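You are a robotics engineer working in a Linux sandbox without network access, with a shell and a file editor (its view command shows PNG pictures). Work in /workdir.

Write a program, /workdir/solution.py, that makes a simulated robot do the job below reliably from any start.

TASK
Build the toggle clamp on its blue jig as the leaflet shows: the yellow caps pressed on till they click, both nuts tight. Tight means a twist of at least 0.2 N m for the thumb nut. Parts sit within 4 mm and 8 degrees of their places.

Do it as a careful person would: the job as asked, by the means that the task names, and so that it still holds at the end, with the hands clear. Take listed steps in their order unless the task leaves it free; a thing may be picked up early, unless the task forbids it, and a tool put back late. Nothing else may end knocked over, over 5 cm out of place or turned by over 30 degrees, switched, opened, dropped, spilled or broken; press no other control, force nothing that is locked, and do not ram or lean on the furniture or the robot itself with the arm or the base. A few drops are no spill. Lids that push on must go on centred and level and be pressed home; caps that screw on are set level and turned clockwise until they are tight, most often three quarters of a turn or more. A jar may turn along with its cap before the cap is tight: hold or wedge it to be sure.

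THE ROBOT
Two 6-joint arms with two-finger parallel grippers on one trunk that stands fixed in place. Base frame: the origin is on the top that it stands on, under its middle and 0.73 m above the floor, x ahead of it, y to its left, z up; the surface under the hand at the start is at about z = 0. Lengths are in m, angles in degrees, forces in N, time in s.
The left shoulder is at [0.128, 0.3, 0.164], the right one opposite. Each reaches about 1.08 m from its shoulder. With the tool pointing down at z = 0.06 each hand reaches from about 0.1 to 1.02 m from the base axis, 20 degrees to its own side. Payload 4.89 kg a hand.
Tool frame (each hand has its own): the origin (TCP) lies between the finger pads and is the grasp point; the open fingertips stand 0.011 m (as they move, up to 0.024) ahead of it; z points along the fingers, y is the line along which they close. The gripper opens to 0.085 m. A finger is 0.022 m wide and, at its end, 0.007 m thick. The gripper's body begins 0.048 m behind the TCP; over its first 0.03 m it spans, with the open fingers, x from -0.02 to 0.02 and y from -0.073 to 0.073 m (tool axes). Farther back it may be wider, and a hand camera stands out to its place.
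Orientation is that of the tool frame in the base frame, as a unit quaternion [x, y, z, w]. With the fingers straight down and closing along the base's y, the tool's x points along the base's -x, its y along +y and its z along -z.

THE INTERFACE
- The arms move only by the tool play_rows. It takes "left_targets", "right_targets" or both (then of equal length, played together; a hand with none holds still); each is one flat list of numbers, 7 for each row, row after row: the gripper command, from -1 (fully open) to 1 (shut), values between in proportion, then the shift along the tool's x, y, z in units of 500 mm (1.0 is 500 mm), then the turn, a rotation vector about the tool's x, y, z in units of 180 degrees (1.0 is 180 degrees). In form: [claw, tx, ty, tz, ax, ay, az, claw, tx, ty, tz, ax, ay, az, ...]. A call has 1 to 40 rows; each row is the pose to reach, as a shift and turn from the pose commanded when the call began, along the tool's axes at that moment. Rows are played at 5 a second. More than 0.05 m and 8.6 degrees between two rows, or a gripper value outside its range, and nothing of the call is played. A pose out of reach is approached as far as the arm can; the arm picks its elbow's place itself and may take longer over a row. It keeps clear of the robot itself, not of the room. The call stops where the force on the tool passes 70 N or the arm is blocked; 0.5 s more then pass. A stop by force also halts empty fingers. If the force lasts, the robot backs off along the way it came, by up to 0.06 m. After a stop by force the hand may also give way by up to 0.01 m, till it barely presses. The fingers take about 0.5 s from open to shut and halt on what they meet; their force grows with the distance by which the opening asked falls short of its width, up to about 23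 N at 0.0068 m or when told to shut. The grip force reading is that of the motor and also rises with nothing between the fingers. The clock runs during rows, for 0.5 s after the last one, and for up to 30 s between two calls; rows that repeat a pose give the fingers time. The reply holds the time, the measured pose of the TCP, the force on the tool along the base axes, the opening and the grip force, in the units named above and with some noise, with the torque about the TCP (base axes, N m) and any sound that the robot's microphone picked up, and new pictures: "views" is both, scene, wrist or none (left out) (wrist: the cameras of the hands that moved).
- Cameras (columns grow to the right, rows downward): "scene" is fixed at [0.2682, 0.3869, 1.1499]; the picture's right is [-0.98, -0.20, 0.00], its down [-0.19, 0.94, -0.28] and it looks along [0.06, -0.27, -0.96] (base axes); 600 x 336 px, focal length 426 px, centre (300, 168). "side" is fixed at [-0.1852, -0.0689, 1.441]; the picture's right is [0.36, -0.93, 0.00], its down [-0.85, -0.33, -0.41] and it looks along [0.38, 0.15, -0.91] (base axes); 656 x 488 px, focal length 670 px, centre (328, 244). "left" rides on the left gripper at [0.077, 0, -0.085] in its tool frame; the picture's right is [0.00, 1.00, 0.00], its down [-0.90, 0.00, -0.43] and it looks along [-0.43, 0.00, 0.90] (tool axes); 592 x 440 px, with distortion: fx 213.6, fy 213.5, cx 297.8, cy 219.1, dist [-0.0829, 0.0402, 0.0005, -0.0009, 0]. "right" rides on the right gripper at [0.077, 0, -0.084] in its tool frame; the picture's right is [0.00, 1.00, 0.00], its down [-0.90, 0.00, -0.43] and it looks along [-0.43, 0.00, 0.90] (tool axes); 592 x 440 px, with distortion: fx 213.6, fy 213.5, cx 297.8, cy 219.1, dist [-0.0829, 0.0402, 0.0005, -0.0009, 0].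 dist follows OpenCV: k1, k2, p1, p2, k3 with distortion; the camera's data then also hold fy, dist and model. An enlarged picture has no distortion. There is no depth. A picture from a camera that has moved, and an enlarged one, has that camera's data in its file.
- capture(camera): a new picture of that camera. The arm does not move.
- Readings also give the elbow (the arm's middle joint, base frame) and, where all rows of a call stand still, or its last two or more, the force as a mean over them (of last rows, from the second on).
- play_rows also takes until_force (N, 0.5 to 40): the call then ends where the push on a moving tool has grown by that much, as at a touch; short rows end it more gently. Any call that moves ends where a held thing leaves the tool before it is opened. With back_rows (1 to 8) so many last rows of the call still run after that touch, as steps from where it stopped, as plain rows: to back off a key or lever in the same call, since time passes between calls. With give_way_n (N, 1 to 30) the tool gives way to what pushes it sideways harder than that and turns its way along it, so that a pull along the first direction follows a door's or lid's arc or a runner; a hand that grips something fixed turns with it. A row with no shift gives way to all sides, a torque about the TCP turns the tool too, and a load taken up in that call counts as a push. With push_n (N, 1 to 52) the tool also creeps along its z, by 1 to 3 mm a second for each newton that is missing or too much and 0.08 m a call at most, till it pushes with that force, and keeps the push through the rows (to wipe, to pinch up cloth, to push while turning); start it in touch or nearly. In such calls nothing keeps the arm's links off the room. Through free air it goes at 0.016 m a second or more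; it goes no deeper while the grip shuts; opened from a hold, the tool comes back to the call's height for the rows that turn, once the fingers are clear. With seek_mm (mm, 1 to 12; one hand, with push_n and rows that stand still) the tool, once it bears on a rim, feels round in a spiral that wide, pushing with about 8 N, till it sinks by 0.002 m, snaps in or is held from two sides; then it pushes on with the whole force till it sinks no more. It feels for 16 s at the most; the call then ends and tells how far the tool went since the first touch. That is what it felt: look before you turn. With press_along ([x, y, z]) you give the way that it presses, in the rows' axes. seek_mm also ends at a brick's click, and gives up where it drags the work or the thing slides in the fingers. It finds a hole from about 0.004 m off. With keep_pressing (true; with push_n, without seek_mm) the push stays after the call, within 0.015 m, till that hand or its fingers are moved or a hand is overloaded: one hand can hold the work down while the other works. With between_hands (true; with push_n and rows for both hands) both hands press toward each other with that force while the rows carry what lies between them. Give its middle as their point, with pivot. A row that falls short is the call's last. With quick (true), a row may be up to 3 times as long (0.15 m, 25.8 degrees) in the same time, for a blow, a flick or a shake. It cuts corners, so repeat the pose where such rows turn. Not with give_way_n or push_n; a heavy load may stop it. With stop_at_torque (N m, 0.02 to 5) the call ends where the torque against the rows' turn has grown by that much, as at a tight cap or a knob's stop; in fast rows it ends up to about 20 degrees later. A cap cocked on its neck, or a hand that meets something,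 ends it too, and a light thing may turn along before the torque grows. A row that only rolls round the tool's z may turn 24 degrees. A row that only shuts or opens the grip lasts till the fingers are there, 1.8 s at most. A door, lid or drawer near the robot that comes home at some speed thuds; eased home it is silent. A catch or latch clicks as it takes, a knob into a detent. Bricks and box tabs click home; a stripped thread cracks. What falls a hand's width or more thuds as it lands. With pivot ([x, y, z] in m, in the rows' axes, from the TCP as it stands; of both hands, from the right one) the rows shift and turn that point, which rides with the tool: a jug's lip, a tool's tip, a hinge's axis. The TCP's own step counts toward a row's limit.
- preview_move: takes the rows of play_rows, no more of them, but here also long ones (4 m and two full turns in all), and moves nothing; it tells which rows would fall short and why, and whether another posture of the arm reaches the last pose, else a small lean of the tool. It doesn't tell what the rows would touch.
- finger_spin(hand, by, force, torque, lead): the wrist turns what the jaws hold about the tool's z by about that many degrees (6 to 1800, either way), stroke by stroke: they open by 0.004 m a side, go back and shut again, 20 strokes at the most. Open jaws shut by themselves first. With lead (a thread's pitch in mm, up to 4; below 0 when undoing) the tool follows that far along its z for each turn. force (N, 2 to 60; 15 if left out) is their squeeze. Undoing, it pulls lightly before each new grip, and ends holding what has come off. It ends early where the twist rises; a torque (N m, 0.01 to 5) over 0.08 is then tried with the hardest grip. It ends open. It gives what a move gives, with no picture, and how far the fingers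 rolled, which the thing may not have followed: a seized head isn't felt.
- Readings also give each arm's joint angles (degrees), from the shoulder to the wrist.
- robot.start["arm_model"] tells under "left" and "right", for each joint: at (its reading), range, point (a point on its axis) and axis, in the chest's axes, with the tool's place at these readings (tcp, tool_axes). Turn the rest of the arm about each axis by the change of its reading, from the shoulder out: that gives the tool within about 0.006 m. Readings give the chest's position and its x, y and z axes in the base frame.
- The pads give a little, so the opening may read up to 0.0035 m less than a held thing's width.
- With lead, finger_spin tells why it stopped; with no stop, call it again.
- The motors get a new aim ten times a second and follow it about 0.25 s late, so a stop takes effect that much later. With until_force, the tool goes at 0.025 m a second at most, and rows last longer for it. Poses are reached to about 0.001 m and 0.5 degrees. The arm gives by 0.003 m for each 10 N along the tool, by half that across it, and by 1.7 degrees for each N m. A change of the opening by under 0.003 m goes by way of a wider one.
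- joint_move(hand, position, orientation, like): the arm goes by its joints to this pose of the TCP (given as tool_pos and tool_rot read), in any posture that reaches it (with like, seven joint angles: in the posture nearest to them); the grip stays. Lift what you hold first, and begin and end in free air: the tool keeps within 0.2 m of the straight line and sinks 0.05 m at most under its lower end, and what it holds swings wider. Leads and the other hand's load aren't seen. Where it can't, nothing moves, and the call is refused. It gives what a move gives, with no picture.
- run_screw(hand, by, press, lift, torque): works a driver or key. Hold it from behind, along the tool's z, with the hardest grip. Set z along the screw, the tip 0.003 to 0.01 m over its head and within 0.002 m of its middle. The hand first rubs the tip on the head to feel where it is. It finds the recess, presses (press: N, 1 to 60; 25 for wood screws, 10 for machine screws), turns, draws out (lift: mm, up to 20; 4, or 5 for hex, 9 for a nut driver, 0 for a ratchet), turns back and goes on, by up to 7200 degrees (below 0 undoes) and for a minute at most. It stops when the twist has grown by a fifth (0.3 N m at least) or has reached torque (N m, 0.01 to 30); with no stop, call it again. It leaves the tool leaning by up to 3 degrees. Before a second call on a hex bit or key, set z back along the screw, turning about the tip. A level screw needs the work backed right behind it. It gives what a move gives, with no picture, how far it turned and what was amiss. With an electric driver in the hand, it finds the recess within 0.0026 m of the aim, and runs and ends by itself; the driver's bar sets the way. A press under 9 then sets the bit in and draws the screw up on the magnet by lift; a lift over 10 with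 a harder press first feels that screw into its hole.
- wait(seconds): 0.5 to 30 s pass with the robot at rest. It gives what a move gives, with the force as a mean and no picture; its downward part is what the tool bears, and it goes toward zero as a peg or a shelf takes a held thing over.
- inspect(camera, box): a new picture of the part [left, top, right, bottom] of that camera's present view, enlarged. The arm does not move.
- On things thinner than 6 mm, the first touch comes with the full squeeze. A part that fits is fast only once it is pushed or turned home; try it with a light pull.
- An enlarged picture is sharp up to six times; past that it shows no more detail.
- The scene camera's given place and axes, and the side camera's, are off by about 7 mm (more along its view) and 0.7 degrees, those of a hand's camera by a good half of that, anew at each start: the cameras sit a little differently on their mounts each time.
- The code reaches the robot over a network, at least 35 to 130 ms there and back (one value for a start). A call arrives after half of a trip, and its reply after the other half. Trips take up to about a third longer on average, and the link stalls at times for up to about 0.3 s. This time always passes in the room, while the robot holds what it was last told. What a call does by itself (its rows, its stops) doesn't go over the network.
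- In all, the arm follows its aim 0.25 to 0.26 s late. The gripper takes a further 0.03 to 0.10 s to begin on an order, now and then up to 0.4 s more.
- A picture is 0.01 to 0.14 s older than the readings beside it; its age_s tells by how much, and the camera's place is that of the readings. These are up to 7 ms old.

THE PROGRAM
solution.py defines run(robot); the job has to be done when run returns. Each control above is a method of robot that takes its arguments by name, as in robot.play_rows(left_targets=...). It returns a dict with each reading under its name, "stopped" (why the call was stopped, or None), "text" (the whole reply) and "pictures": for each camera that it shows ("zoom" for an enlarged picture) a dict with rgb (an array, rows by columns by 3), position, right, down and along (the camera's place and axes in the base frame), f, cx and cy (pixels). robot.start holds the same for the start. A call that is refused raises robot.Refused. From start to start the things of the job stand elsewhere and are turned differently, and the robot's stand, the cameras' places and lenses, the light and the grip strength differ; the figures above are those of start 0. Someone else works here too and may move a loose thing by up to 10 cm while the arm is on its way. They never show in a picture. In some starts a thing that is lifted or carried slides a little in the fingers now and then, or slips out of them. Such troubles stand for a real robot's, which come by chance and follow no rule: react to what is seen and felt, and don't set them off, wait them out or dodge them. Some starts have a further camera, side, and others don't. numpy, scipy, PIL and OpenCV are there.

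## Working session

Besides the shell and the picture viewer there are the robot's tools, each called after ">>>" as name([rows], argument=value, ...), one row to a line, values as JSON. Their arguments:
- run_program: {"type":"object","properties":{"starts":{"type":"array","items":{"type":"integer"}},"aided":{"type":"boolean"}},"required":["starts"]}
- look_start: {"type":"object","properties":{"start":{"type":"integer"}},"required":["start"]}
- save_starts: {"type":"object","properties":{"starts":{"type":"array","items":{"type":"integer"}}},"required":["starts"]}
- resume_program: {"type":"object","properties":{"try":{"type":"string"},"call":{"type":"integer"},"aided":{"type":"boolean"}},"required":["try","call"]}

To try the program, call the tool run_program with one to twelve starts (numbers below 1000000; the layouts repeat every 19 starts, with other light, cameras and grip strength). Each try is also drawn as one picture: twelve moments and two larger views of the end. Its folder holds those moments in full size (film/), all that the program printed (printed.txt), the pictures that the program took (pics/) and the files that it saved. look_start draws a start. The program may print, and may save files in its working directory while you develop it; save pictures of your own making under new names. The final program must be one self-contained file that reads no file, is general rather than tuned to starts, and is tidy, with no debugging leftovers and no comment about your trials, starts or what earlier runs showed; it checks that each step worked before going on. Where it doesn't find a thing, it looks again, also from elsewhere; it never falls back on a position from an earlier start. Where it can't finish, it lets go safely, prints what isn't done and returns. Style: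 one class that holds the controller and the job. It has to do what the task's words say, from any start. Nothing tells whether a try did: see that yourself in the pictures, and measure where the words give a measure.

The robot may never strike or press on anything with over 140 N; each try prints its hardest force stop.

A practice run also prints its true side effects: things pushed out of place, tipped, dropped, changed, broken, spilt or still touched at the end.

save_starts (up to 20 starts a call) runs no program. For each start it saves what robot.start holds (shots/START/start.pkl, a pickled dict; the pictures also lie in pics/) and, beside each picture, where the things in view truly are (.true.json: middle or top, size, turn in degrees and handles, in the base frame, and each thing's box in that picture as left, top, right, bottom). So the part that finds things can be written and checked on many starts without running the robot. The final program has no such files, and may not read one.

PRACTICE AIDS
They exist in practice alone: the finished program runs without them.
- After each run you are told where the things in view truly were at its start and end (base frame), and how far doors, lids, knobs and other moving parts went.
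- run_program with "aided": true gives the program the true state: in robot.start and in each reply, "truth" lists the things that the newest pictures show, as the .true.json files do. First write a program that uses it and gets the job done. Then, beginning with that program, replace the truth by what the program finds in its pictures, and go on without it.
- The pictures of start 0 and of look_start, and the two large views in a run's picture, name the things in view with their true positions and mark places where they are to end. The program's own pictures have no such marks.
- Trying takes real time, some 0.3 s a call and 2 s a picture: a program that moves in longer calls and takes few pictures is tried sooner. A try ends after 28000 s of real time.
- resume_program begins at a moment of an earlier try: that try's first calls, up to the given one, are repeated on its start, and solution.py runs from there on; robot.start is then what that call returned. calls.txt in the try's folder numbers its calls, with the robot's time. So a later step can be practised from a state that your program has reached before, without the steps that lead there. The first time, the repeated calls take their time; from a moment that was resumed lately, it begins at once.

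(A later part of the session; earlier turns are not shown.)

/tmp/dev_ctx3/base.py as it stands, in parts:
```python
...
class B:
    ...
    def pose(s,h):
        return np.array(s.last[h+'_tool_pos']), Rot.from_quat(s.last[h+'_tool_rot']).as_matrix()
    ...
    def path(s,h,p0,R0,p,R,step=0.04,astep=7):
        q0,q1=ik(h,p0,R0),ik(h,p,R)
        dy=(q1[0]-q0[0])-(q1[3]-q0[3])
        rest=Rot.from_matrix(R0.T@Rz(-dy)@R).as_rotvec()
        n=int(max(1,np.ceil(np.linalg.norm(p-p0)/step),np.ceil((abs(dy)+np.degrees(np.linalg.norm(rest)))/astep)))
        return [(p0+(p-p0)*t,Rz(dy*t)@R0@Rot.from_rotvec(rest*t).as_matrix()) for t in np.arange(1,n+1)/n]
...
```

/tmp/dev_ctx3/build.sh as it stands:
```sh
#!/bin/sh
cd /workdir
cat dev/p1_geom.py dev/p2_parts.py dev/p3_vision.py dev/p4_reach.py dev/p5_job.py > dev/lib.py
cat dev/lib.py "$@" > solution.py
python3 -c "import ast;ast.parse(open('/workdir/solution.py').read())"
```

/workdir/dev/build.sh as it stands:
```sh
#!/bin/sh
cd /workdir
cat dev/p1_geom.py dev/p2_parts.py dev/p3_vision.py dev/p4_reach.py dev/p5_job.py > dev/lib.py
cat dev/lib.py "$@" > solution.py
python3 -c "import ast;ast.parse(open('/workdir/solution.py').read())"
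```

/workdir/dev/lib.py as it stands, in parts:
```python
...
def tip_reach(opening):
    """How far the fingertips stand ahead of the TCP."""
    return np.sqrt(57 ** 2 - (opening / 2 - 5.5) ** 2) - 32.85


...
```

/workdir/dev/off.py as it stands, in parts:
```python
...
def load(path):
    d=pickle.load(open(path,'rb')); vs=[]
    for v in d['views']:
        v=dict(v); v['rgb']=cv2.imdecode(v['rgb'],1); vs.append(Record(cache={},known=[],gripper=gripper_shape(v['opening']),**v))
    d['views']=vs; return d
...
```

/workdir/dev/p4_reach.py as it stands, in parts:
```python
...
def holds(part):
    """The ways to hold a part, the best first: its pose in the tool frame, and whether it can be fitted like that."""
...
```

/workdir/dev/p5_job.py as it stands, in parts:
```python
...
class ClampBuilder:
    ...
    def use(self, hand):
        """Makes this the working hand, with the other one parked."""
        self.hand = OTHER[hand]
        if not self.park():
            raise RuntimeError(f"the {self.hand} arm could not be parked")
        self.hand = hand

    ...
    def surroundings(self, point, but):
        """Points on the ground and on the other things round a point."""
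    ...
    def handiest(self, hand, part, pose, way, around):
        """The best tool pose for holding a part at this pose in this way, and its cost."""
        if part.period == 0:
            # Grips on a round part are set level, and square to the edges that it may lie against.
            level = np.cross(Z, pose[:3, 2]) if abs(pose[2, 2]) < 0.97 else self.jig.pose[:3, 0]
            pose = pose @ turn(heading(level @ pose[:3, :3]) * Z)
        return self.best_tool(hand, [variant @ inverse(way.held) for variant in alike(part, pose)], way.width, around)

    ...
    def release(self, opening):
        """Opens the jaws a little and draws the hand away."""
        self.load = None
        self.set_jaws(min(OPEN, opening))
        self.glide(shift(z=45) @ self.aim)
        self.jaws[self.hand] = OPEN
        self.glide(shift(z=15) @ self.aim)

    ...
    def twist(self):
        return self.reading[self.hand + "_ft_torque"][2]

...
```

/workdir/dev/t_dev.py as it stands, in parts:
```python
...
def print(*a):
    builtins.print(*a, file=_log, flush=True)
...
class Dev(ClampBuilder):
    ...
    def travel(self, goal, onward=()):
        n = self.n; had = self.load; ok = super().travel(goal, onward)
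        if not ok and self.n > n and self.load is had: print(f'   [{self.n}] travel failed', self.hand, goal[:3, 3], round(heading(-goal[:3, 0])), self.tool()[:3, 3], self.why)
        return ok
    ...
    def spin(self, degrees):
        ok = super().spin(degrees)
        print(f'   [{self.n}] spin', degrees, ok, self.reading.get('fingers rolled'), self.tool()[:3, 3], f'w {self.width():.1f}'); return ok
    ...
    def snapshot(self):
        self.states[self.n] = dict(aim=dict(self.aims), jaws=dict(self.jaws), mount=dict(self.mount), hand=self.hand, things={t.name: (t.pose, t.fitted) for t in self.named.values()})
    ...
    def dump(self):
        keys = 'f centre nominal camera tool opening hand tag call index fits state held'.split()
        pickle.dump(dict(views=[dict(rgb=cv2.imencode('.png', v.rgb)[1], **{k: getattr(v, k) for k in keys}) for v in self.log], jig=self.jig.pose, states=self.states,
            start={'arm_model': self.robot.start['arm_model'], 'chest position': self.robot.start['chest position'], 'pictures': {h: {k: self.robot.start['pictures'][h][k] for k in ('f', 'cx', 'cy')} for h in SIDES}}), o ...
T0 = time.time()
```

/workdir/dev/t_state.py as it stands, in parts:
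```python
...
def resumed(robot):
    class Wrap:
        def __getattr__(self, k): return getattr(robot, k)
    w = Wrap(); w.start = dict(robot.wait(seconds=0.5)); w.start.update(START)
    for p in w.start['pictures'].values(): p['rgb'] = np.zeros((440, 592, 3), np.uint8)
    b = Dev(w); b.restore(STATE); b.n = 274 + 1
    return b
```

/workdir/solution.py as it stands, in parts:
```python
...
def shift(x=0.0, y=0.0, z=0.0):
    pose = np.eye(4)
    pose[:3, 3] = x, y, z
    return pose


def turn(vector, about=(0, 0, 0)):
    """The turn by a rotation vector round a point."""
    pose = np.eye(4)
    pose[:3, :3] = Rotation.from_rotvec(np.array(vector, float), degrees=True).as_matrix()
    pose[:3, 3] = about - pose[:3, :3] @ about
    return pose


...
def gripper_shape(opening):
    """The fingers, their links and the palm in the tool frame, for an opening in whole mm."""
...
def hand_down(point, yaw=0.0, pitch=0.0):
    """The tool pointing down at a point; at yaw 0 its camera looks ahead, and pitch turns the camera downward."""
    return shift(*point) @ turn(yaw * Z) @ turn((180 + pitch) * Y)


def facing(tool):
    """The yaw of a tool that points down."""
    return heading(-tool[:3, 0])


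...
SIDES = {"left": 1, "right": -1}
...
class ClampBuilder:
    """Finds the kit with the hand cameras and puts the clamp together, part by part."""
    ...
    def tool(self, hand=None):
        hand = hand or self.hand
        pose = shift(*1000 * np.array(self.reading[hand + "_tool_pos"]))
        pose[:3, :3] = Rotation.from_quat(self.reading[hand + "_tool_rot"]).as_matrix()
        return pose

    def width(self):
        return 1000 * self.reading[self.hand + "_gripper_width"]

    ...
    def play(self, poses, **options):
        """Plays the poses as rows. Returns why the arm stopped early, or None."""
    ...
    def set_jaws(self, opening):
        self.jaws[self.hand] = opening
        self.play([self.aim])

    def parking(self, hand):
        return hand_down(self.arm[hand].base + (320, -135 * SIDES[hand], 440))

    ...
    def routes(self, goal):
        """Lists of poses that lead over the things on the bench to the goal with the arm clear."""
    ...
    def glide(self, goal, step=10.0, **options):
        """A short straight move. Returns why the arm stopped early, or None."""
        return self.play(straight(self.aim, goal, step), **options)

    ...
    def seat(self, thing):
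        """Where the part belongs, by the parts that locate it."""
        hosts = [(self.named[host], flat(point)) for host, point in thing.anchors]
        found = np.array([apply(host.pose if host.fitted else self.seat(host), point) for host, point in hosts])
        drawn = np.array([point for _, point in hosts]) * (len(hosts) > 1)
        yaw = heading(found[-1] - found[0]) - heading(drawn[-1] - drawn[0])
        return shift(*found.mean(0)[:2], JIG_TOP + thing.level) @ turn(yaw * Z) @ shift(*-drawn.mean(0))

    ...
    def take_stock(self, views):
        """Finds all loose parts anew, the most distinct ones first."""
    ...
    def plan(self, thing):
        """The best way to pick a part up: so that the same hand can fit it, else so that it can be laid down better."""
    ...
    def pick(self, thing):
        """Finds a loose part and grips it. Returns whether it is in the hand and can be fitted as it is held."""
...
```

```bash
cd /workdir/dev; cp ../tmp/bak7/lib_before.py ../tmp/lib_before.py; cat > o_eq.py <<'E'
import sys,pickle,importlib,numpy as np,cv2,copy
sys.path[:0]=['/workdir/dev','/workdir/tmp']
from types import SimpleNamespace as R
def go(L,run,n):
    d=pickle.load(open(f'../runs/{run}/views.pkl','rb')); vs=[]
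    for v in d['views']:
        if v['tag']=='survey' and len(vs)<6:
            v=dict(v); v['rgb']=cv2.imdecode(v['rgb'],1); vs.append(R(cache={},known=[],gripper=L.gripper_shape(v['opening']),**v))
    b=L.ClampBuilder(R(start=pickle.load(open(f'../shots/{n%19}/start.pkl','rb')))); b.jig.pose=d['jig']; b.take_stock(vs); out=[t.pose for t in b.things]
    for t in b.things:
        p=b.plan(t); out+=[p.pick,p.place]; b.hand=p.hand
        aims=b.aims if hasattr(b,'aims') else b.aim
        for h in aims: aims[h]=b.parking(h)
        out+=next(b.routes(p.pick@L.shift(z=-55)))
        t.pose=b.seat(t); t.fitted=True
    return np.array(out)
for run,n in (('024_start69',69),('024_start65',65)):
    a,b=(go(importlib.import_module(m),run,n) for m in ('lib_before','lib')); print(a.shape,b.shape,np.abs(a-b).max())
E
OMP_NUM_THREADS=1 python3 o_eq.py; sed -n 850,1010p ../solution.py
```

```text
(280, 4, 4) (280, 4, 4) 0.0
(202, 4, 4) (202, 4, 4) 0.0
    choices = []
    for tilt in np.linspace(max(0, slant - MOST_LEAN + 1), slant, 12):
        pose = turn(tilt * axis) @ shift(*-part.centre)
        bottom = (part.points @ pose[2, :3]).min()
        fall = max(0, bottom + 1.5 - (hand @ pose[2, :3]).min())
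        choices.append((shift(z=fall - bottom - pose[2, 3]) @ pose, (tilt / 15) ** 2 + (slant - tilt) / 15 + fall / 2))
    return min(choices, key=lambda choice: choice[1])


# ---------------------------------------------------------------- the job

SIDES = {"left": 1, "right": -1}
OTHER = {"left": "right", "right": "left"}
OPEN = 85
MARGIN, ROBOT_MARGIN = 6.0, 17.0  # room kept round the arm, and on top of that from the robot itself
HOVER = 55  # how far short of a grip the hand takes its last look
THREAD_PITCH, THREAD_LENGTH = 1.25, 7.5
NUT_TORQUE, LEAST_TORQUE = 0.3, 0.23  # N m: the twist aimed at, and the least that counts as tight
LENS = shift(77, 0, -85) @ turn(-25.5 * Y) @ turn(90 * Z)  # a hand camera's nominal pose in the tool frame

# The robot's mast, which stands between its arms.
POLE = spheres(((0, 0, 10), (0, 0, 50), 50, 2), ((-20, 0, 100), (48, 0, 100), 32, 3),
               ((-8, 0, 90), (-170, 0, 740), 28, 22), ((-130, -40, 850), (-130, 40, 850), 65, 2))

# The workplace in the jig's frame: raised flats as middle, half size and height, then the walls and the leaflet.
FLATS = [((30, 60.5), (380, 160), BOARD_TOP), ((30, 37.4), (134.4, 96.9), JIG_TOP)]
SIDE_WALL, BACK_WALL, LEAFLET_END, LEAFLET_FOOT = -595, 437, -40, 237

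# The leaflet's steps: the part, its height over the jig, how far above that it meets its pins, and what locates it.
STEPS = [("foot", foot_shape, 0, 9, [("jig", LEFT_STUD), ("jig", RIGHT_STUD)]),
         ("arm", arm_shape, 5, 40, [("foot", LEFT_STUD), ("jig", 0.8 * ARM_END)]),
         ("link", link_shape, 5, 40, [("foot", RIGHT_STUD), ("jig", LINK_PIN)]),
         ("handle", handle_shape, 15, 19, [("arm", ARM_PIN), ("link", LINK_PIN)]),
         ("left cap", cap_shape, 27, 9, [("arm", ARM_PIN)]),
         ("right cap", cap_shape, 27, 9, [("link", LINK_PIN)]),
         ("strap", strap_shape, 17, 28, [("foot", LEFT_STUD), ("foot", RIGHT_STUD)]),
         ("left nut", nut_shape, 33.2, 11.8, [("foot", LEFT_STUD)]),
         ("right nut", nut_shape, 33.2, 11.8, [("foot", RIGHT_STUD)])]


class ClampBuilder:
    """Finds the kit with the hand cameras and puts the clamp together, part by part."""

    def __init__(self, robot):
        self.robot, self.reading = robot, robot.start
        chest = np.array(robot.start["chest position"])
        self.arm = {hand: arm_figures(robot.start["arm_model"][hand], chest) for hand in SIDES}
        self.aims = {hand: self.tool(hand) for hand in SIDES}
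        self.jaws = dict.fromkeys(SIDES, OPEN)
        self.mount = dict.fromkeys(SIDES, np.eye(4))
        self.hand, self.load = "right", None
        self.jig = Record(name="jig", part=jig_shape(), pose=None, fitted=True)
        shapes = {make: make() for _, make, *_ in STEPS}
        self.things = [Record(name=name, part=shapes[make], level=level, rise=rise, anchors=anchors,
                              pose=None, fitted=False, strayed=False) for name, make, level, rise, anchors in STEPS]
        self.named = {thing.name: thing for thing in [self.jig, *self.things]}
        self.parked = {hand: self.arm_at(hand, self.parking(hand)) for hand in SIDES}
        self.mirages = []  # parts and places where a closer look or a grip didn't find them
        self.barred = []  # hands and grips that proved out of reach
        self.slack = []  # nuts that are on but not tight
        self.snapped = False

    # ------------------------------------------------------------ moving

    @property
    def aim(self):
        """The pose last commanded to the working hand."""
        return self.aims[self.hand]

    @aim.setter
    def aim(self, pose):
        self.aims[self.hand] = pose

    def call(self, control, **arguments):
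        reply = getattr(self.robot, control)(**arguments)
        if "left_tool_pos" in reply:
            self.reading = reply
        for sound in re.findall(r"snap|click|pop", str(reply.get("heard"))):
            self.snapped = sound != "pop"
        return reply

    def tool(self, hand=None):
        hand = hand or self.hand
        pose = shift(*1000 * np.array(self.reading[hand + "_tool_pos"]))
        pose[:3, :3] = Rotation.from_quat(self.reading[hand + "_tool_rot"]).as_matrix()
        return pose

    def width(self):
        return 1000 * self.reading[self.hand + "_gripper_width"]

    def rows(self, poses):
        """The poses as the working hand's rows."""
        rows, spin = [], np.zeros(3)
        for pose in poses:
            step = inverse(self.aim) @ pose
            vector = rotation_vector(step)
            spin = min((vector, vector - 360 * unit(vector)), key=lambda other: length(other - spin))
            rows += [1 - 2 * self.jaws[self.hand] / OPEN, *step[:3, 3] / 500, *spin / 180]
        return {self.hand + "_targets": list(map(float, rows))}

    def reachable(self, poses):
        """Whether the robot finds that it can follow the poses, as far as rows can express their turn."""
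        turned = np.cumsum([length(rotation_vector(inverse(a) @ b)) for a, b in zip([self.aim, *poses], poses)])
        poses = poses[:np.searchsorted(turned, 330)]
        return "short" not in self.call("preview_move", **self.rows(poses[::-1 - len(poses) // 40][::-1]))["text"]

    def play(self, poses, **options):
        """Plays the poses as rows. Returns why the arm stopped early, or None."""
        for first in range(0, len(poses), 20):
            batch = poses[first:first + 20]
            reply = self.call("play_rows", **self.rows(batch), **options)
            stopped = reply["stopped"] or ("out of reach" if "short by" in reply["text"] else None)
            if "row's line" in str(stopped):
                line = [pose for a, b in zip([self.aim, *batch], batch) for pose in [a, *straight(a, b, 0.1)]]
                self.aim = min(line, key=lambda pose: length((pose - self.tool())[:3, 3]))
            else:
                self.aim = self.tool() if stopped else batch[-1]
            if self.load and ("left the tool" in str(stopped) or not self.holding(self.load.width)):
                self.lose_load()
                return "the hand is empty"
            if stopped:
                return stopped
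        return None

    def set_jaws(self, opening):
        self.jaws[self.hand] = opening
        self.play([self.aim])

    def parking(self, hand):
        return hand_down(self.arm[hand].base + (320, -135 * SIDES[hand], 440))

    def arm_at(self, hand, tool):
        """An arm as spheres. Where its posture is unknown, its base stands for it."""
        joints = posture(self.arm[hand], tool)
        if joints is None:
            return np.array([[*self.arm[hand].base, 200]])
        return np.vstack(arm_spheres(self.arm[hand], tool, joints))

    def clearance(self, hand, tool, other_arm):
        """The arm's room to spare from itself, the other arm and the furniture; below zero where it can't go."""
        joints = posture(self.arm[hand], tool)
        if joints is None or abs(joints.roll) > 168 or abs(joints.bearing) > 160:
            return -100.0
        inner, middle, outer = arm_spheres(self.arm[hand], tool, joints)
        moving = np.vstack([inner[6:], middle, outer])
        gaps = [min(gap(outer, inner), gap(outer[7:], middle[:11]), gap(moving, other_arm)) - ROBOT_MARGIN,
                gap(moving, POLE), (moving[:-1, 2] - moving[:-1, 3]).min()]
        if self.load:
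            carried = apply(tool @ self.load.held, self.load.thing.part.points[::60])
            gaps.append(gap(np.c_[carried, np.zeros(len(carried))], np.vstack([inner, other_arm, POLE])))
        if self.jig.pose is not None:
            (x, y, _), z, radius = apply(inverse(self.jig.pose), moving[:, :3]).T, moving[:, 2], moving[:, 3]
            leaflet = np.maximum.reduce([0.866 * (LEAFLET_FOOT - y) + 0.5 * z, x - LEAFLET_END, z - 270])
            gaps += [(np.minimum(x - SIDE_WALL, BACK_WALL - y) - radius).min() - 3, (leaflet - radius)[:-1].min()]
        return min(gaps)

    def safe_height(self, tool):
        """The height at which a hand turned like this, and what it holds, pass over everything on the bench."""
        lowest = (gripper_shape(round(self.width())).points @ tool[2, :3]).min()
        if self.load:
            lowest = min(lowest, (apply(self.load.held, self.load.thing.part.points) @ tool[2, :3]).min())
```

>>> run_program(starts=[73,76,77,78,79,80])

```text
start 73: the program ran to its end; ended at 1487 s after 425 calls; force stops 0; side effects: none; picture: runs/025_start73/film.png
truly, at the start (base frame, m): clamp foot middle [0.215, 0.349, 0.032], turned 13.0 degrees; clamp arm middle [0.424, 0.347, 0.025], turned -96.0 degrees; short link middle [0.334, 0.362, 0.023], turned -6.0 degrees; clamp handle middle [0.481, -0.382, 0.017], turned 139.0 degrees; cover strap middle [0.294, -0.395, 0.014], turned -139.0 degrees; pivot cap middle [0.082, -0.175, 0.006], turned 66.0 degrees; pivot cap middle [0.579, -0.057, 0.006], turned 44.0 degrees; thumb nut middle [0.203, -0.336, 0.009], turned 38.0 degrees; thumb nut middle [0.184, -0.262, 0.007], turned -54.0 degrees; toggle clamp leaflet middle [0.645, 0.31, 0.133], turned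 -90.0 degrees
truly, at the end (base frame, m): clamp foot middle [0.299, -0.038, 0.047], turned -91.0 degrees; clamp arm middle [0.35, 0.037, 0.045], turned -90.0 degrees; short link middle [0.334, -0.069, 0.045], turned -90.0 degrees; clamp handle middle [0.387, -0.085, 0.047], turned -91.0 degrees; cover strap middle [0.313, -0.038, 0.05], turned 89.0 degrees; pivot cap middle [0.344, -0.022, 0.059], turned 8.0 degrees; pivot cap middle [0.355, -0.063, 0.059], turned 46.0 degrees; thumb nut middle [0.313, -0.075, 0.066], turned 27.0 degrees; thumb nut middle [0.314, -0.001, 0.066], turned -39.0 degrees
Not done: tightening the left nut.

start 76: the program ran to its end; ended at 1081 s after 324 calls; force stops 0; side effects: none; picture: runs/025_start76/film.png
truly, at the start (base frame, m): clamp foot middle [0.297, 0.333, 0.032], turned -127.0 degrees; clamp arm middle [0.548, 0.133, 0.023], turned 4.0 degrees; short link middle [0.186, 0.391, 0.015], turned -58.0 degrees; clamp handle middle [0.425, -0.276, 0.017], turned 178.0 degrees; cover strap middle [0.553, 0.015, 0.014], turned -134.0 degrees; pivot cap middle [0.22, 0.167, 0.016], turned -20.0 degrees; pivot cap middle [0.169, 0.097, 0.006], turned 34.0 degrees; thumb nut middle [0.235, -0.194, 0.017], turned -79.0 degrees; thumb nut middle [0.42, -0.169, 0.017], turned 70.0 degrees; toggle clamp leaflet middle [0.649, 0.43, 0.133], turned -91.0 degrees; clamp jig middle [0.35, 0.07, 0.025], turned -90.0 degrees; toggle clamp kit board middle [0.373, 0.07, 0.006], turned -90.0 degrees
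truly, at the end (base frame, m): clamp foot middle [0.299, 0.063, 0.047], turned -91.0 degrees; clamp arm middle [0.35, 0.137, 0.045], turned -90.0 degrees; short link middle [0.334, 0.031, 0.045], turned -90.0 degrees; clamp handle middle [0.387, 0.015, 0.047], turned -91.0 degrees; cover strap middle [0.313, 0.062, 0.05], turned -91.0 degrees; pivot cap middle [0.355, 0.038, 0.059], turned -63.0 degrees; pivot cap middle [0.344, 0.078, 0.059], turned 5.0 degrees; thumb nut middle [0.313, 0.025, 0.066], turned -70.0 degrees; thumb nut middle [0.314, 0.1, 0.066], turned 77.0 degrees
The clamp is built: both caps clicked, both nuts are tight.

start 77: the program ran to its end; ended at 670 s after 266 calls; force stops 0; side effects: none; picture: runs/025_start77/film.png
truly, at the start (base frame, m): clamp foot middle [0.179, 0.134, 0.028], turned -60.0 degrees; clamp arm middle [0.322, 0.387, 0.025], turned -128.0 degrees; short link middle [0.303, 0.26, 0.025], turned -148.0 degrees; clamp handle middle [0.533, -0.25, 0.017], turned -95.0 degrees; cover strap middle [0.393, -0.18, 0.018], turned -90.0 degrees; pivot cap middle [0.437, -0.203, 0.016], turned -7.0 degrees; pivot cap middle [0.48, 0.035, 0.016], turned -38.0 degrees; thumb nut middle [0.501, -0.094, 0.018], turned -91.0 degrees; thumb nut middle [0.331, -0.32, 0.009], turned -109.0 degrees; toggle clamp leaflet middle [0.648, 0.398, 0.133], turned -90.0 degrees
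truly, at the end (base frame, m): clamp foot middle [0.298, 0.063, 0.047], turned -90.0 degrees; clamp arm middle [0.349, 0.137, 0.045], turned -90.0 degrees; short link middle [0.334, 0.032, 0.045], turned -90.0 degrees; clamp handle middle [0.387, 0.016, 0.047], turned -90.0 degrees; cover strap middle [0.313, 0.063, 0.05], turned -90.0 degrees; pivot cap middle [0.343, 0.078, 0.059], turned 37.0 degrees; pivot cap middle [0.355, 0.038, 0.059], turned -36.0 degrees; thumb nut middle [0.313, 0.1, 0.066], turned -114.0 degrees; thumb nut middle [0.313, 0.025, 0.066], turned -42.0 degrees
The clamp is built: both caps clicked, both nuts are tight.

start 78: the program ran to its end; ended at 915 s after 348 calls; force stops 0; side effects: none; picture: runs/025_start78/film.png
truly, at the start (base frame, m): clamp foot middle [0.213, 0.332, 0.032], turned 79.0 degrees; clamp arm middle [0.434, 0.263, 0.025], turned -116.0 degrees; short link middle [0.2, 0.013, 0.015], turned -10.0 degrees; clamp handle middle [0.517, -0.317, 0.017], turned -150.0 degrees; cover strap middle [0.259, -0.367, 0.018], turned -166.0 degrees; pivot cap middle [0.385, -0.395, 0.016], turned 61.0 degrees; pivot cap middle [0.14, -0.043, 0.006], turned 70.0 degrees; thumb nut middle [0.34, -0.291, 0.017], turned -80.0 degrees; thumb nut middle [0.48, -0.084, 0.017], turned 171.0 degrees; toggle clamp leaflet middle [0.645, 0.31, 0.133], turned -90.0 degrees; toggle clamp kit board middle [0.373, -0.03, 0.006], turned -90.0 degrees; clamp jig middle [0.35, -0.03, 0.025], turned -90.0 degrees
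truly, at the end (base frame, m): clamp foot middle [0.298, -0.038, 0.047], turned -90.0 degrees; clamp arm middle [0.349, 0.037, 0.045], turned -90.0 degrees; short link middle [0.334, -0.069, 0.045], turned -90.0 degrees; clamp handle middle [0.387, -0.084, 0.047], turned -90.0 degrees; cover strap middle [0.313, -0.038, 0.05], turned 89.0 degrees; pivot cap middle [0.354, -0.063, 0.059], turned 125.0 degrees; pivot cap middle [0.342, -0.023, 0.059], turned 39.0 degrees; thumb nut middle [0.313, -0.075, 0.066], turned -91.0 degrees; thumb nut middle [0.313, 0.0, 0.066], turned 149.0 degrees
The clamp is built: both caps clicked, both nuts are tight.

start 79: the program ran to its end; ended at 752 s after 282 calls; force stops 0; side effects: none; picture: runs/025_start79/film.png
truly, at the start (base frame, m): clamp foot middle [0.231, 0.335, 0.032], turned -152.0 degrees; clamp arm middle [0.386, 0.23, 0.025], turned -168.0 degrees; short link middle [0.338, 0.33, 0.025], turned 119.0 degrees; clamp handle middle [0.489, -0.261, 0.017], turned -130.0 degrees; cover strap middle [0.468, -0.085, 0.014], turned 14.0 degrees; pivot cap middle [0.22, -0.243, 0.016], turned 60.0 degrees; pivot cap middle [0.322, -0.32, 0.016], turned -23.0 degrees; thumb nut middle [0.187, -0.143, 0.017], turned 156.0 degrees; thumb nut middle [0.233, -0.333, 0.017], turned -104.0 degrees; toggle clamp leaflet middle [0.6, 0.359, 0.133], turned -89.0 degrees; toggle clamp kit board middle [0.323, 0.02, 0.006], turned -90.0 degrees; clamp jig middle [0.3, 0.02, 0.025], turned -90.0 degrees
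truly, at the end (base frame, m): clamp foot middle [0.248, 0.013, 0.047], turned -90.0 degrees; clamp arm middle [0.3, 0.087, 0.045], turned -90.0 degrees; short link middle [0.284, -0.018, 0.045], turned -91.0 degrees; clamp handle middle [0.337, -0.034, 0.047], turned -90.0 degrees; cover strap middle [0.263, 0.013, 0.05], turned 90.0 degrees; pivot cap middle [0.293, 0.028, 0.059], turned 84.0 degrees; pivot cap middle [0.305, -0.012, 0.059], turned 4.0 degrees; thumb nut middle [0.263, 0.05, 0.066], turned 128.0 degrees; thumb nut middle [0.263, -0.025, 0.066], turned -94.0 degrees
The clamp is built: both caps clicked, both nuts are tight.

start 80: the program ran to its end; ended at 844 s after 351 calls; force stops 0; side effects: none; picture: runs/025_start80/film.png
truly, at the start (base frame, m): clamp foot middle [0.306, 0.233, 0.032], turned 63.0 degrees; clamp arm middle [0.443, 0.284, 0.025], turned -121.0 degrees; short link middle [0.182, 0.235, 0.015], turned -47.0 degrees; clamp handle middle [0.572, -0.322, 0.012], turned -155.0 degrees; cover strap middle [0.172, -0.168, 0.008], turned 57.0 degrees; pivot cap middle [0.493, -0.107, 0.016], turned 8.0 degrees; pivot cap middle [0.157, -0.002, 0.006], turned 16.0 degrees; thumb nut middle [0.177, -0.059, 0.007], turned 17.0 degrees; thumb nut middle [0.224, -0.282, 0.017], turned 101.0 degrees; toggle clamp leaflet middle [0.645, 0.31, 0.133], turned -90.0 degrees; clamp jig middle [0.35, -0.03, 0.025], turned -90.0 degrees; toggle clamp kit board middle [0.373, -0.03, 0.006], turned -90.0 degrees
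truly, at the end (base frame, m): clamp foot middle [0.299, -0.038, 0.047], turned -90.0 degrees; clamp arm middle [0.349, 0.037, 0.045], turned -89.0 degrees; short link middle [0.334, -0.069, 0.045], turned -90.0 degrees; clamp handle middle [0.387, -0.084, 0.047], turned -90.0 degrees; cover strap middle [0.313, -0.038, 0.05], turned 90.0 degrees; pivot cap middle [0.355, -0.062, 0.059], turned 6.0 degrees; pivot cap middle [0.343, -0.022, 0.059], turned 1.0 degrees; thumb nut middle [0.313, -0.076, 0.066], turned -20.0 degrees; thumb nut middle [0.313, -0.001, 0.066], turned 54.0 degrees
The clamp is built: both caps clicked, both nuts are tight.
```

```bash
cd /workdir; ls runs/025_start73 runs/025_start73/pics | head -30; grep -n "finger_spin" runs/025_start73/calls.txt | cut -c1-220; head -3 runs/025_start73/calls.txt | cut -c1-300
```

```text
runs/025_start73:
calls.txt
film
film.png
pics
printed.txt
solution.py

runs/025_start73/pics:
000_left.json
000_left.png
000_right.json
000_right.png
000_scene.json
000_scene.png
000_side.json
000_side.png
006_zoom.json
006_zoom.png
010_zoom.json
010_zoom.png
013_zoom.json
013_zoom.png
016_zoom.json
016_zoom.png
020_zoom.json
020_zoom.png
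023_zoom.json
023_zoom.png
027_zoom.json
299:299 552.1 s finger_spin
302:302 611.3 s finger_spin
305:305 671.2 s finger_spin
308:308 734.1 s finger_spin
315:315 801.7 s finger_spin
322:322 876.5 s finger_spin
329:329 955.9 s finger_spin
336:336 1029.8 s finger_spin
343:343 1103.4 s finger_spin
390:390 1209.0 s finger_spin
393:393 1269.5 s finger_spin
396:396 1329.3 s finger_spin
399:399 1344.2 s finger_spin
406:406 1405.0 s finger_spin
413:413 1466.5 s finger_spin
1 0.3 s preview_move
2 2.9 s play_rows
3 3.0 s preview_move
```

```bash
cd /workdir; cat dev/t_torque.py | head -60; cat dev/t_res.py; cat dev/mkstate.py
```

```text
def run(robot):
    b = Dev(robot)
    def nuts():
        r = robot.inspect(camera='right', box=[100, 100, 500, 400]); T = r['truth']; T = T['things'] if isinstance(T, dict) else T
        return [(t.get('centre'), t.get('yaw')) for t in T if 'nut' in t['name']]
    try:
        b.run()
        for t in b.things[-2:]:
            if not t.fitted: continue
            b.use('right'); seat = b.seat(t); way = holds(t.part)[0]
            tool, cost = b.handiest('right', t.part, t.pose, way, b.surroundings(seat[:3, 3], t))
            b.jaws['right'] = 38; b.travel(shift(z=50) @ tool); before = nuts(); b.glide(tool, 5)
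            r = b.call('finger_spin', hand='right', by=90, lead=1.25, torque=0.24); b.aim['right'] = b.tool()
            b.release(38); print('RETIGHTEN', t.name, r.get('fingers rolled'), r['stopped'], before, nuts())
    except Exception:
        import traceback; print(traceback.format_exc()); raise
    finally: b.snapshot(); print('end', b.n, b.reading['clock'], round(time.time() - T0), 'cpu', round(time.process_time())); b.dump()
def run(robot):
    b = resumed(robot)
    try:
        for t in b.things:
            if not t.fitted: b.build(t)
        b.clear_hands()
    except Exception:
        import traceback; print(traceback.format_exc()); raise
    finally: b.snapshot(); print('end', b.n, b.reading['clock'], round(time.time() - T0), 'cpu', round(time.process_time())); b.dump()
import sys,pickle,base64,numpy as np
d=pickle.load(open(f'/workdir/runs/{sys.argv[1]}/views.pkl','rb'))
print(sorted(d['states']),file=sys.stderr)
n=int(sys.argv[2]); s=int(sys.argv[1].split('start')[1].split('_')[0])
st=d.get('start')
if st is None:
    st=pickle.load(open(f'/workdir/shots/{s}/start.pkl','rb'))
    st={'arm_model':st['arm_model'],'chest position':st['chest position'],'pictures':{h:{k:st['pictures'][h][k] for k in ('f','cx','cy')} for h in ('left','right')}}
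open('/workdir/dev/t_state.py','w').write(f"""import base64
STATE, START = pickle.loads(base64.b64decode({base64.b64encode(pickle.dumps((d['states'][n],st)))!r}))
def resumed(robot):
    class Wrap:
        def __getattr__(self, k): return getattr(robot, k)
    w = Wrap(); w.start = dict(robot.wait(seconds=0.5)); w.start.update(START)
    for p in w.start['pictures'].values(): p['rgb'] = np.zeros((440, 592, 3), np.uint8)
    b = Dev(w); b.restore(STATE); b.n = {n} + 1
    return b
""")
```

```bash
cd /workdir; sed -n '292,352p;386,425p' runs/025_start73/calls.txt | awk '{printf "%s %s %s %s| ", $1,$2,$4,$5} END {print ""}'; for s in 76 77 78 79 80; do echo $s; grep finger_spin runs/025_start$s/calls.txt | awk '{printf "%s %s | ", $1,$2} END {print ""}'; done; ls runs/025_start73/pics | grep png | tail -32 | tr '\n' ' '; python3 - <<'E'
import cv2,glob,numpy as np
fs=[f for f in sorted(glob.glob('/workdir/runs/025_start73/pics/*_zoom.png')) if 295<=int(f.split('/')[-1][:3])<=345 or 388<=int(f.split('/')[-1][:3])<=420]
ims=[]
for f in fs:
    im=cv2.resize(cv2.imread(f),(400,300)); cv2.putText(im,f.split('/')[-1][:3],(5,20),0,0.7,(0,0,255),2); ims.append(im)
while len(ims)%4: ims.append(np.zeros_like(ims[0]))
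cv2.imwrite('/workdir/tmp/v.png',np.vstack([np.hstack(ims[i:i+4]) for i in range(0,len(ims),4)]))
E
```

```text
292 517.4 play_rows | 293 518.4 play_rows | 294 518.6 preview_move | 295 522.0 play_rows | 296 522.1 inspect | 297 523.0 play_rows | 298 526.0 play_rows | 299 552.1 finger_spin | 300 552.2 inspect | 301 553.2 play_rows | 302 611.3 finger_spin | 303 611.4 inspect | 304 612.3 play_rows | 305 671.2 finger_spin | 306 671.3 inspect | 307 672.3 play_rows | 308 734.1 finger_spin | 309 734.2 inspect | 310 735.1 play_rows | 311 736.1 play_rows | 312 738.4 play_rows | 313 740.3 play_rows | 314 741.3 play_rows | 315 801.7 finger_spin | 316 801.8 inspect | 317 802.7 play_rows | 318 804.1 play_rows | 319 808.0 play_rows | 320 809.4 play_rows | 321 810.8 play_rows | 322 876.5 finger_spin | 323 876.6 inspect | 324 877.5 play_rows | 325 878.5 play_rows | 326 882.5 play_rows | 327 884.0 play_rows | 328 885.4 play_rows | 329 955.9 finger_spin | 330 956.0 inspect | 331 957.0 play_rows | 332 958.0 play_rows | 333 963.4 play_rows | 334 964.4 play_rows | 335 966.2 play_rows | 336 1029.8 finger_spin | 337 1029.9 inspect | 338 1030.8 play_rows | 339 1031.8 play_rows | 340 1037.7 play_rows | 341 1038.7 play_rows | 342 1040.5 play_rows | 343 1103.4 finger_spin | 344 1103.5 inspect | 345 1105.2 play_rows | 346 1106.2 play_rows | 347 1107.2 play_rows | 348 1109.0 play_rows | 349 1109.8 play_rows | 350 1111.1 play_rows | 351 1112.8 play_rows | 352 1113.8 play_rows | 386 1177.7 play_rows | 387 1177.8 inspect | 388 1178.7 play_rows | 389 1181.6 play_rows | 390 1209.0 finger_spin | 391 1209.2 inspect | 392 1210.0 play_rows | 393 1269.5 finger_spin | 394 1269.6 inspect | 395 1270.5 play_rows | 396 1329.3 finger_spin | 397 1329.4 inspect | 398 1330.4 play_rows | 399 1344.2 finger_spin | 400 1344.3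 inspect | 401 1345.2 play_rows | 402 1346.2 play_rows | 403 1352.0 play_rows | 404 1353.0 play_rows | 405 1354.8 play_rows | 406 1405.0 finger_spin | 407 1405.2 inspect | 408 1406.1 play_rows | 409 1407.1 play_rows | 410 1412.5 play_rows | 411 1413.5 play_rows | 412 1415.3 play_rows | 413 1466.5 finger_spin | 414 1466.6 inspect | 415 1467.5 play_rows | 416 1468.5 play_rows | 417 1474.0 play_rows | 418 1475.0 play_rows | 419 1476.8 play_rows | 420 1478.1 play_rows | 421 1479.7 play_rows | 422 1481.2 play_rows | 423 1481.4 preview_move | 424 1486.0 play_rows | 425 1487.0 play_rows | 
76
242 413.5 | 245 473.3 | 248 532.6 | 251 609.4 | 276 661.5 | 279 721.2 | 282 780.8 | 285 818.6 | 292 892.5 | 299 965.5 | 306 1022.8 | 313 1061.8 | 
77
213 339.6 | 216 398.0 | 219 457.6 | 222 479.9 | 249 532.5 | 252 593.7 | 255 653.4 | 
78
296 596.1 | 299 656.5 | 302 716.0 | 305 729.0 | 330 777.6 | 333 835.9 | 336 894.5 | 
79
225 410.9 | 228 470.2 | 231 529.4 | 234 550.1 | 259 601.2 | 262 660.9 | 265 720.0 | 268 735.1 | 
80
294 498.0 | 297 557.2 | 300 616.5 | 303 638.7 | 328 695.3 | 331 756.8 | 334 816.3 | 337 828.5 | 
272_zoom.png 275_zoom.png 284_zoom.png 291_zoom.png 297_zoom.png 301_zoom.png 304_zoom.png 311_zoom.png 321_zoom.png 324_zoom.png 331_zoom.png 336_zoom.png 340_zoom.png 344_zoom.png 348_zoom.png 356_zoom.png 364_zoom.png 372_zoom.png 380_zoom.png 388_zoom.png 399_zoom.png 405_zoom.png 412_zoom.png 422_zoom.png 425_zoom.png 432_zoom.png 436_zoom.png 440_zoom.png 443_zoom.png 447_zoom.png 454_zoom.png 462_zoom.png 
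```

View /workdir/tmp/v.png

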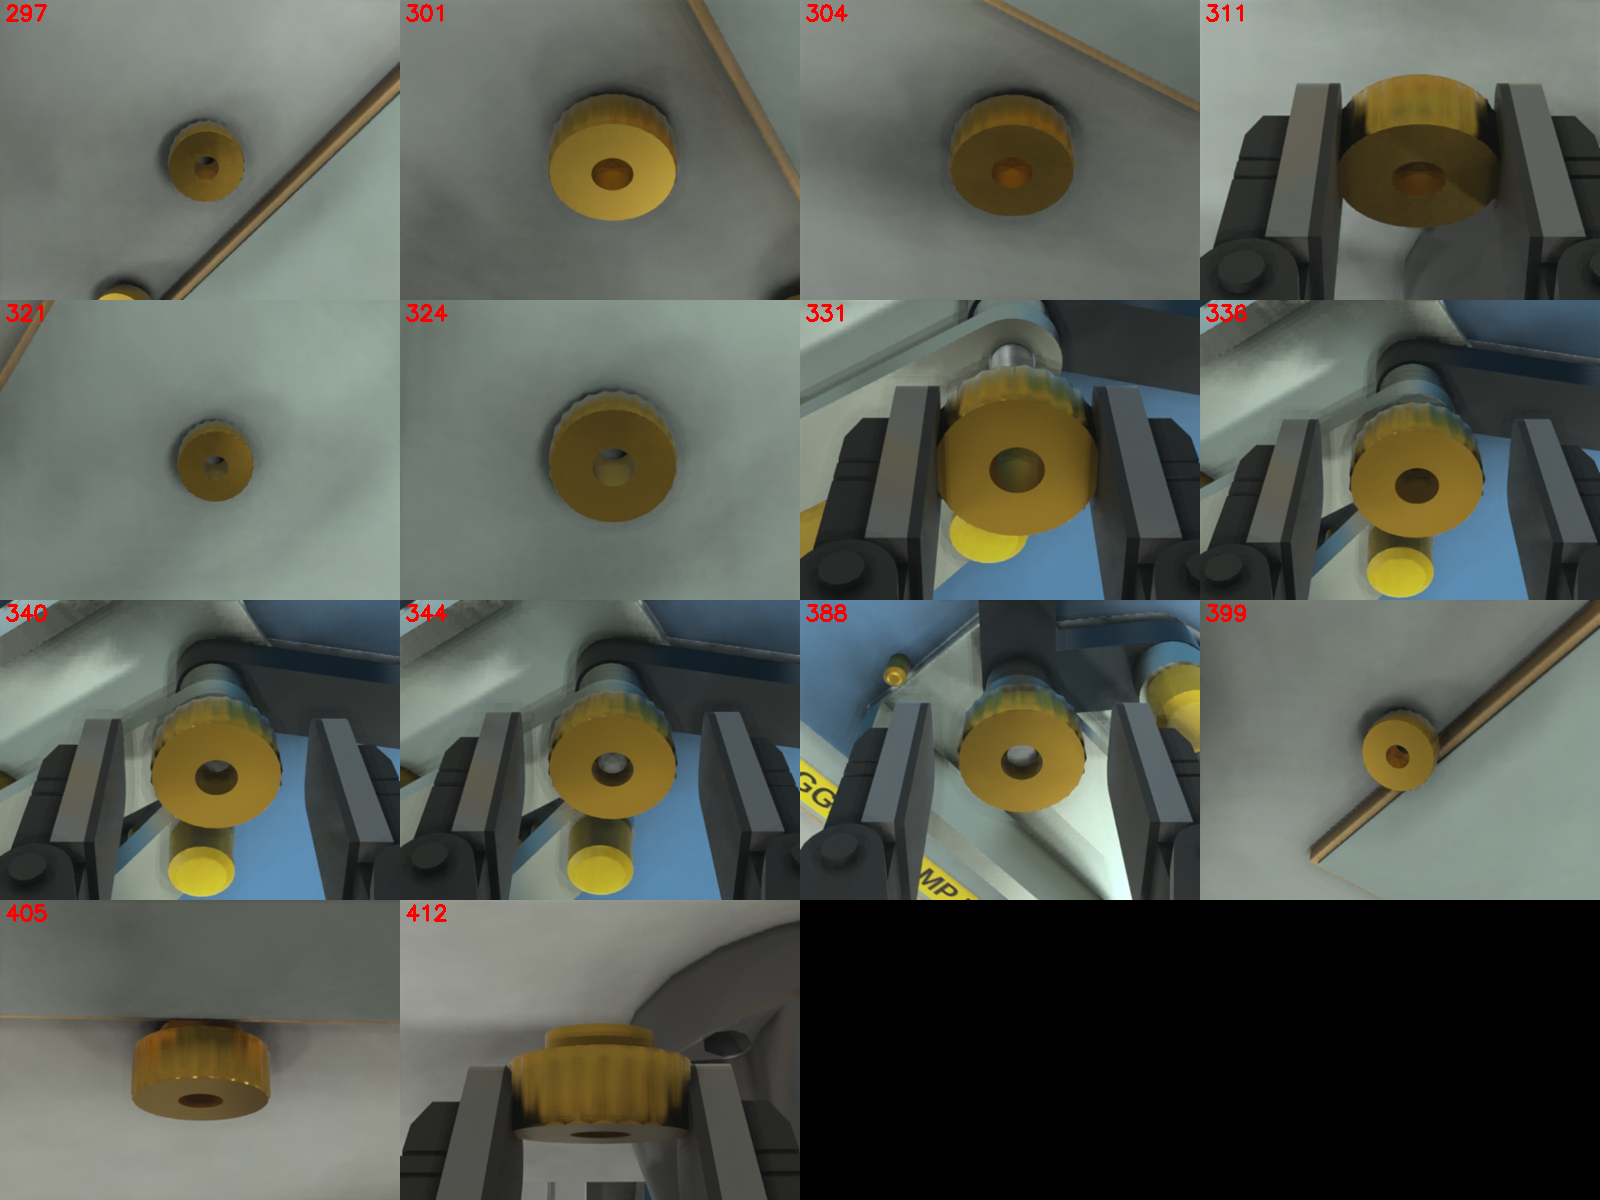

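```bash
cd /workdir; cp solution.py tmp/final_025.py; cat > dev/t_wr.py <<'E'
def run(robot):
    b = resumed(robot); 
    b.hand = min(SIDES, key=lambda h: b.tool(h)[2, 3]); b.aims = {h: b.tool(h) for h in SIDES}; b.jaws[b.hand] = 38
    h = b.hand
    def nut():
        r = robot.inspect(camera=h, box=[100, 100, 500, 400]); T = r['truth']; T = T['things'] if isinstance(T, dict) else T
        return [(t.get('centre'), t.get('yaw')) for t in T if 'nut' in t['name']]
    def show(tag):
        r = b.reading; print(tag, r['stopped'] and r['stopped'][:60], 'T', r[h + '_ft_torque'], 'F', r[h + '_contact_force'], 'yaw', round(facing(b.tool()), 1), 'w', round(b.width(), 1), 'grip', r[h + '_finger_force'], b.tool()[:3, 3])
    print(h, b.tool()[:3, 3], nut())
    b.spin(900); print(b.reading['text'][-600:]); print(nut())
    base = hand_down(b.tool()[:3, 3], facing(b.tool()))
    for dz in (0, -2, -4, 2):
        start = shift(z=dz) @ base; b.jaws[h] = 38; b.glide(start); show(f'dz {dz} open')
        b.set_jaws(0); b.play([start] * 3); show('  shut')
        for a in range(0, 30, 6):
            b.play([start @ turn((a + k) * Z) for k in (2, 4, 6, 6, 6)]); show(f'  {a + 6}')
        print(nut()); b.set_jaws(38); show('  open'); b.glide(start)
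E
cd dev; python3 mkstate.py 024_start69 351 2>&1 | tail -1; cd ..; dev/build.sh dev/t_dev.py dev/t_state.py dev/t_wr.py
```

```text
[61, 86, 109, 131, 151, 171, 235, 256, 288, 351]
```

>>> resume_program(try="025_start73", call=307, aided=true)

```text
start 73: the program ran to its end; ended at 607 s after 48 calls; force stops 0; side effects: none; picture: runs/026_start73/film.png
truly, at the start (base frame, m): clamp foot middle [0.215, 0.349, 0.032], turned 13.0 degrees; clamp arm middle [0.424, 0.347, 0.025], turned -96.0 degrees; short link middle [0.334, 0.362, 0.023], turned -6.0 degrees; clamp handle middle [0.481, -0.382, 0.017], turned 139.0 degrees; cover strap middle [0.294, -0.395, 0.014], turned -139.0 degrees; pivot cap middle [0.082, -0.175, 0.006], turned 66.0 degrees; pivot cap middle [0.579, -0.057, 0.006], turned 44.0 degrees; thumb nut middle [0.203, -0.336, 0.009], turned 38.0 degrees; thumb nut middle [0.184, -0.262, 0.007], turned -54.0 degrees; toggle clamp leaflet middle [0.645, 0.31, 0.133], turned -90.0 degrees
truly, at the end (base frame, m): clamp foot middle [0.298, -0.037, 0.047], turned -90.0 degrees; clamp arm middle [0.349, 0.037, 0.045], turned -90.0 degrees; short link middle [0.334, -0.068, 0.045], turned -90.0 degrees; clamp handle middle [0.388, -0.083, 0.047], turned -89.0 degrees; cover strap middle [0.289, -0.037, 0.038], turned 91.0 degrees; pivot cap middle [0.342, -0.022, 0.059], turned 8.0 degrees; pivot cap middle [0.354, -0.062, 0.059], turned 46.0 degrees; thumb nut middle [0.203, -0.336, 0.009], turned 38.0 degrees; thumb nut middle [0.294, 0.062, 0.037], turned -32.0 degrees; clamp jig middle [0.351, -0.03, 0.025], turned -90.0 degrees; toggle clamp kit board middle [0.373, -0.03, 0.006], turned -90.0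 degrees; toggle clamp leaflet middle [0.645, 0.31, 0.133], turned -90.0 degrees
```

```bash
cd /workdir; cat > dev/t_wr.py <<'E'
def run(robot):
    b = Dev(robot)
    def nut():
        r = robot.inspect(camera=b.hand, box=[100, 100, 500, 400]); T = r['truth']; T = T['things'] if isinstance(T, dict) else T
        return [t.get('yaw') for t in T if 'nut' in t['name']]
    def trial(tag, start, pivot, opening=38, angles=(6, 12, 18, 24), **options):
        h = b.hand; b.jaws[h] = opening; b.glide(start); b.play([start] * 3); zero = b.twist(); before = nut()
        b.set_jaws(0); b.play([start] * 3); r = b.reading; out = f'{tag}: w {b.width():.1f} grip {r[h + "_finger_force"]} T0 {b.twist() - zero:.2f} |'
        last = 0
        for a in angles:
            b.play([turn(-k * Z, pivot) @ start for k in [*np.linspace(last, a, 4)[1:], a, a]], **options); last = a; out += f' {b.twist() - zero:.3f}'
        print(out, 'F', b.reading[h + '_contact_force'], f'w {b.width():.1f}', before, nut()); b.set_jaws(opening); b.glide(start)
    try:
        b.run()
        for t in b.things[-2:]:
            if not t.fitted: continue
            for hand in SIDES:
                b.use(hand); way = holds(t.part)[0]
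                tool, cost = b.handiest(hand, t.part, t.pose, way, b.surroundings(t.pose[:3, 3], t))
                if cost == np.inf: continue
                pivot = t.pose[:3, 3]; base = hand_down((*pivot[:2], pivot[2] + 6.5 + tip_reach(26)), facing(tool))
                b.jaws[hand] = 38
                if not b.travel(shift(z=50) @ base): continue
                print(t.name, hand); b.glide(base, 5)
                trial('base', base, pivot)
                if t is b.things[-2]:
                    for dz in (-3, -5.5, 3): trial(f'dz {dz}', shift(z=dz) @ base, pivot)
                    for dx in (3, -3): trial(f'dx {dx}', shift(z=-3) @ base @ shift(dx), pivot)
                    for dy in (2,): trial(f'dy {dy}', shift(z=-3) @ base @ shift(0, dy), pivot)
                    for rx in (4,): trial(f'rx {rx}', shift(z=-3) @ base @ turn(rx * X, (0, 0, 18)), pivot, 42)
                    trial('base', base, pivot)
                b.release(38)
    except Exception:
        import traceback; print(traceback.format_exc()); raise
    finally: b.snapshot(); print('end', b.n, b.reading['clock'], round(time.time() - T0), 'cpu', round(time.process_time())); b.dump()
E
dev/build.sh dev/t_dev.py dev/t_wr.py
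```

```text
(no output)
```

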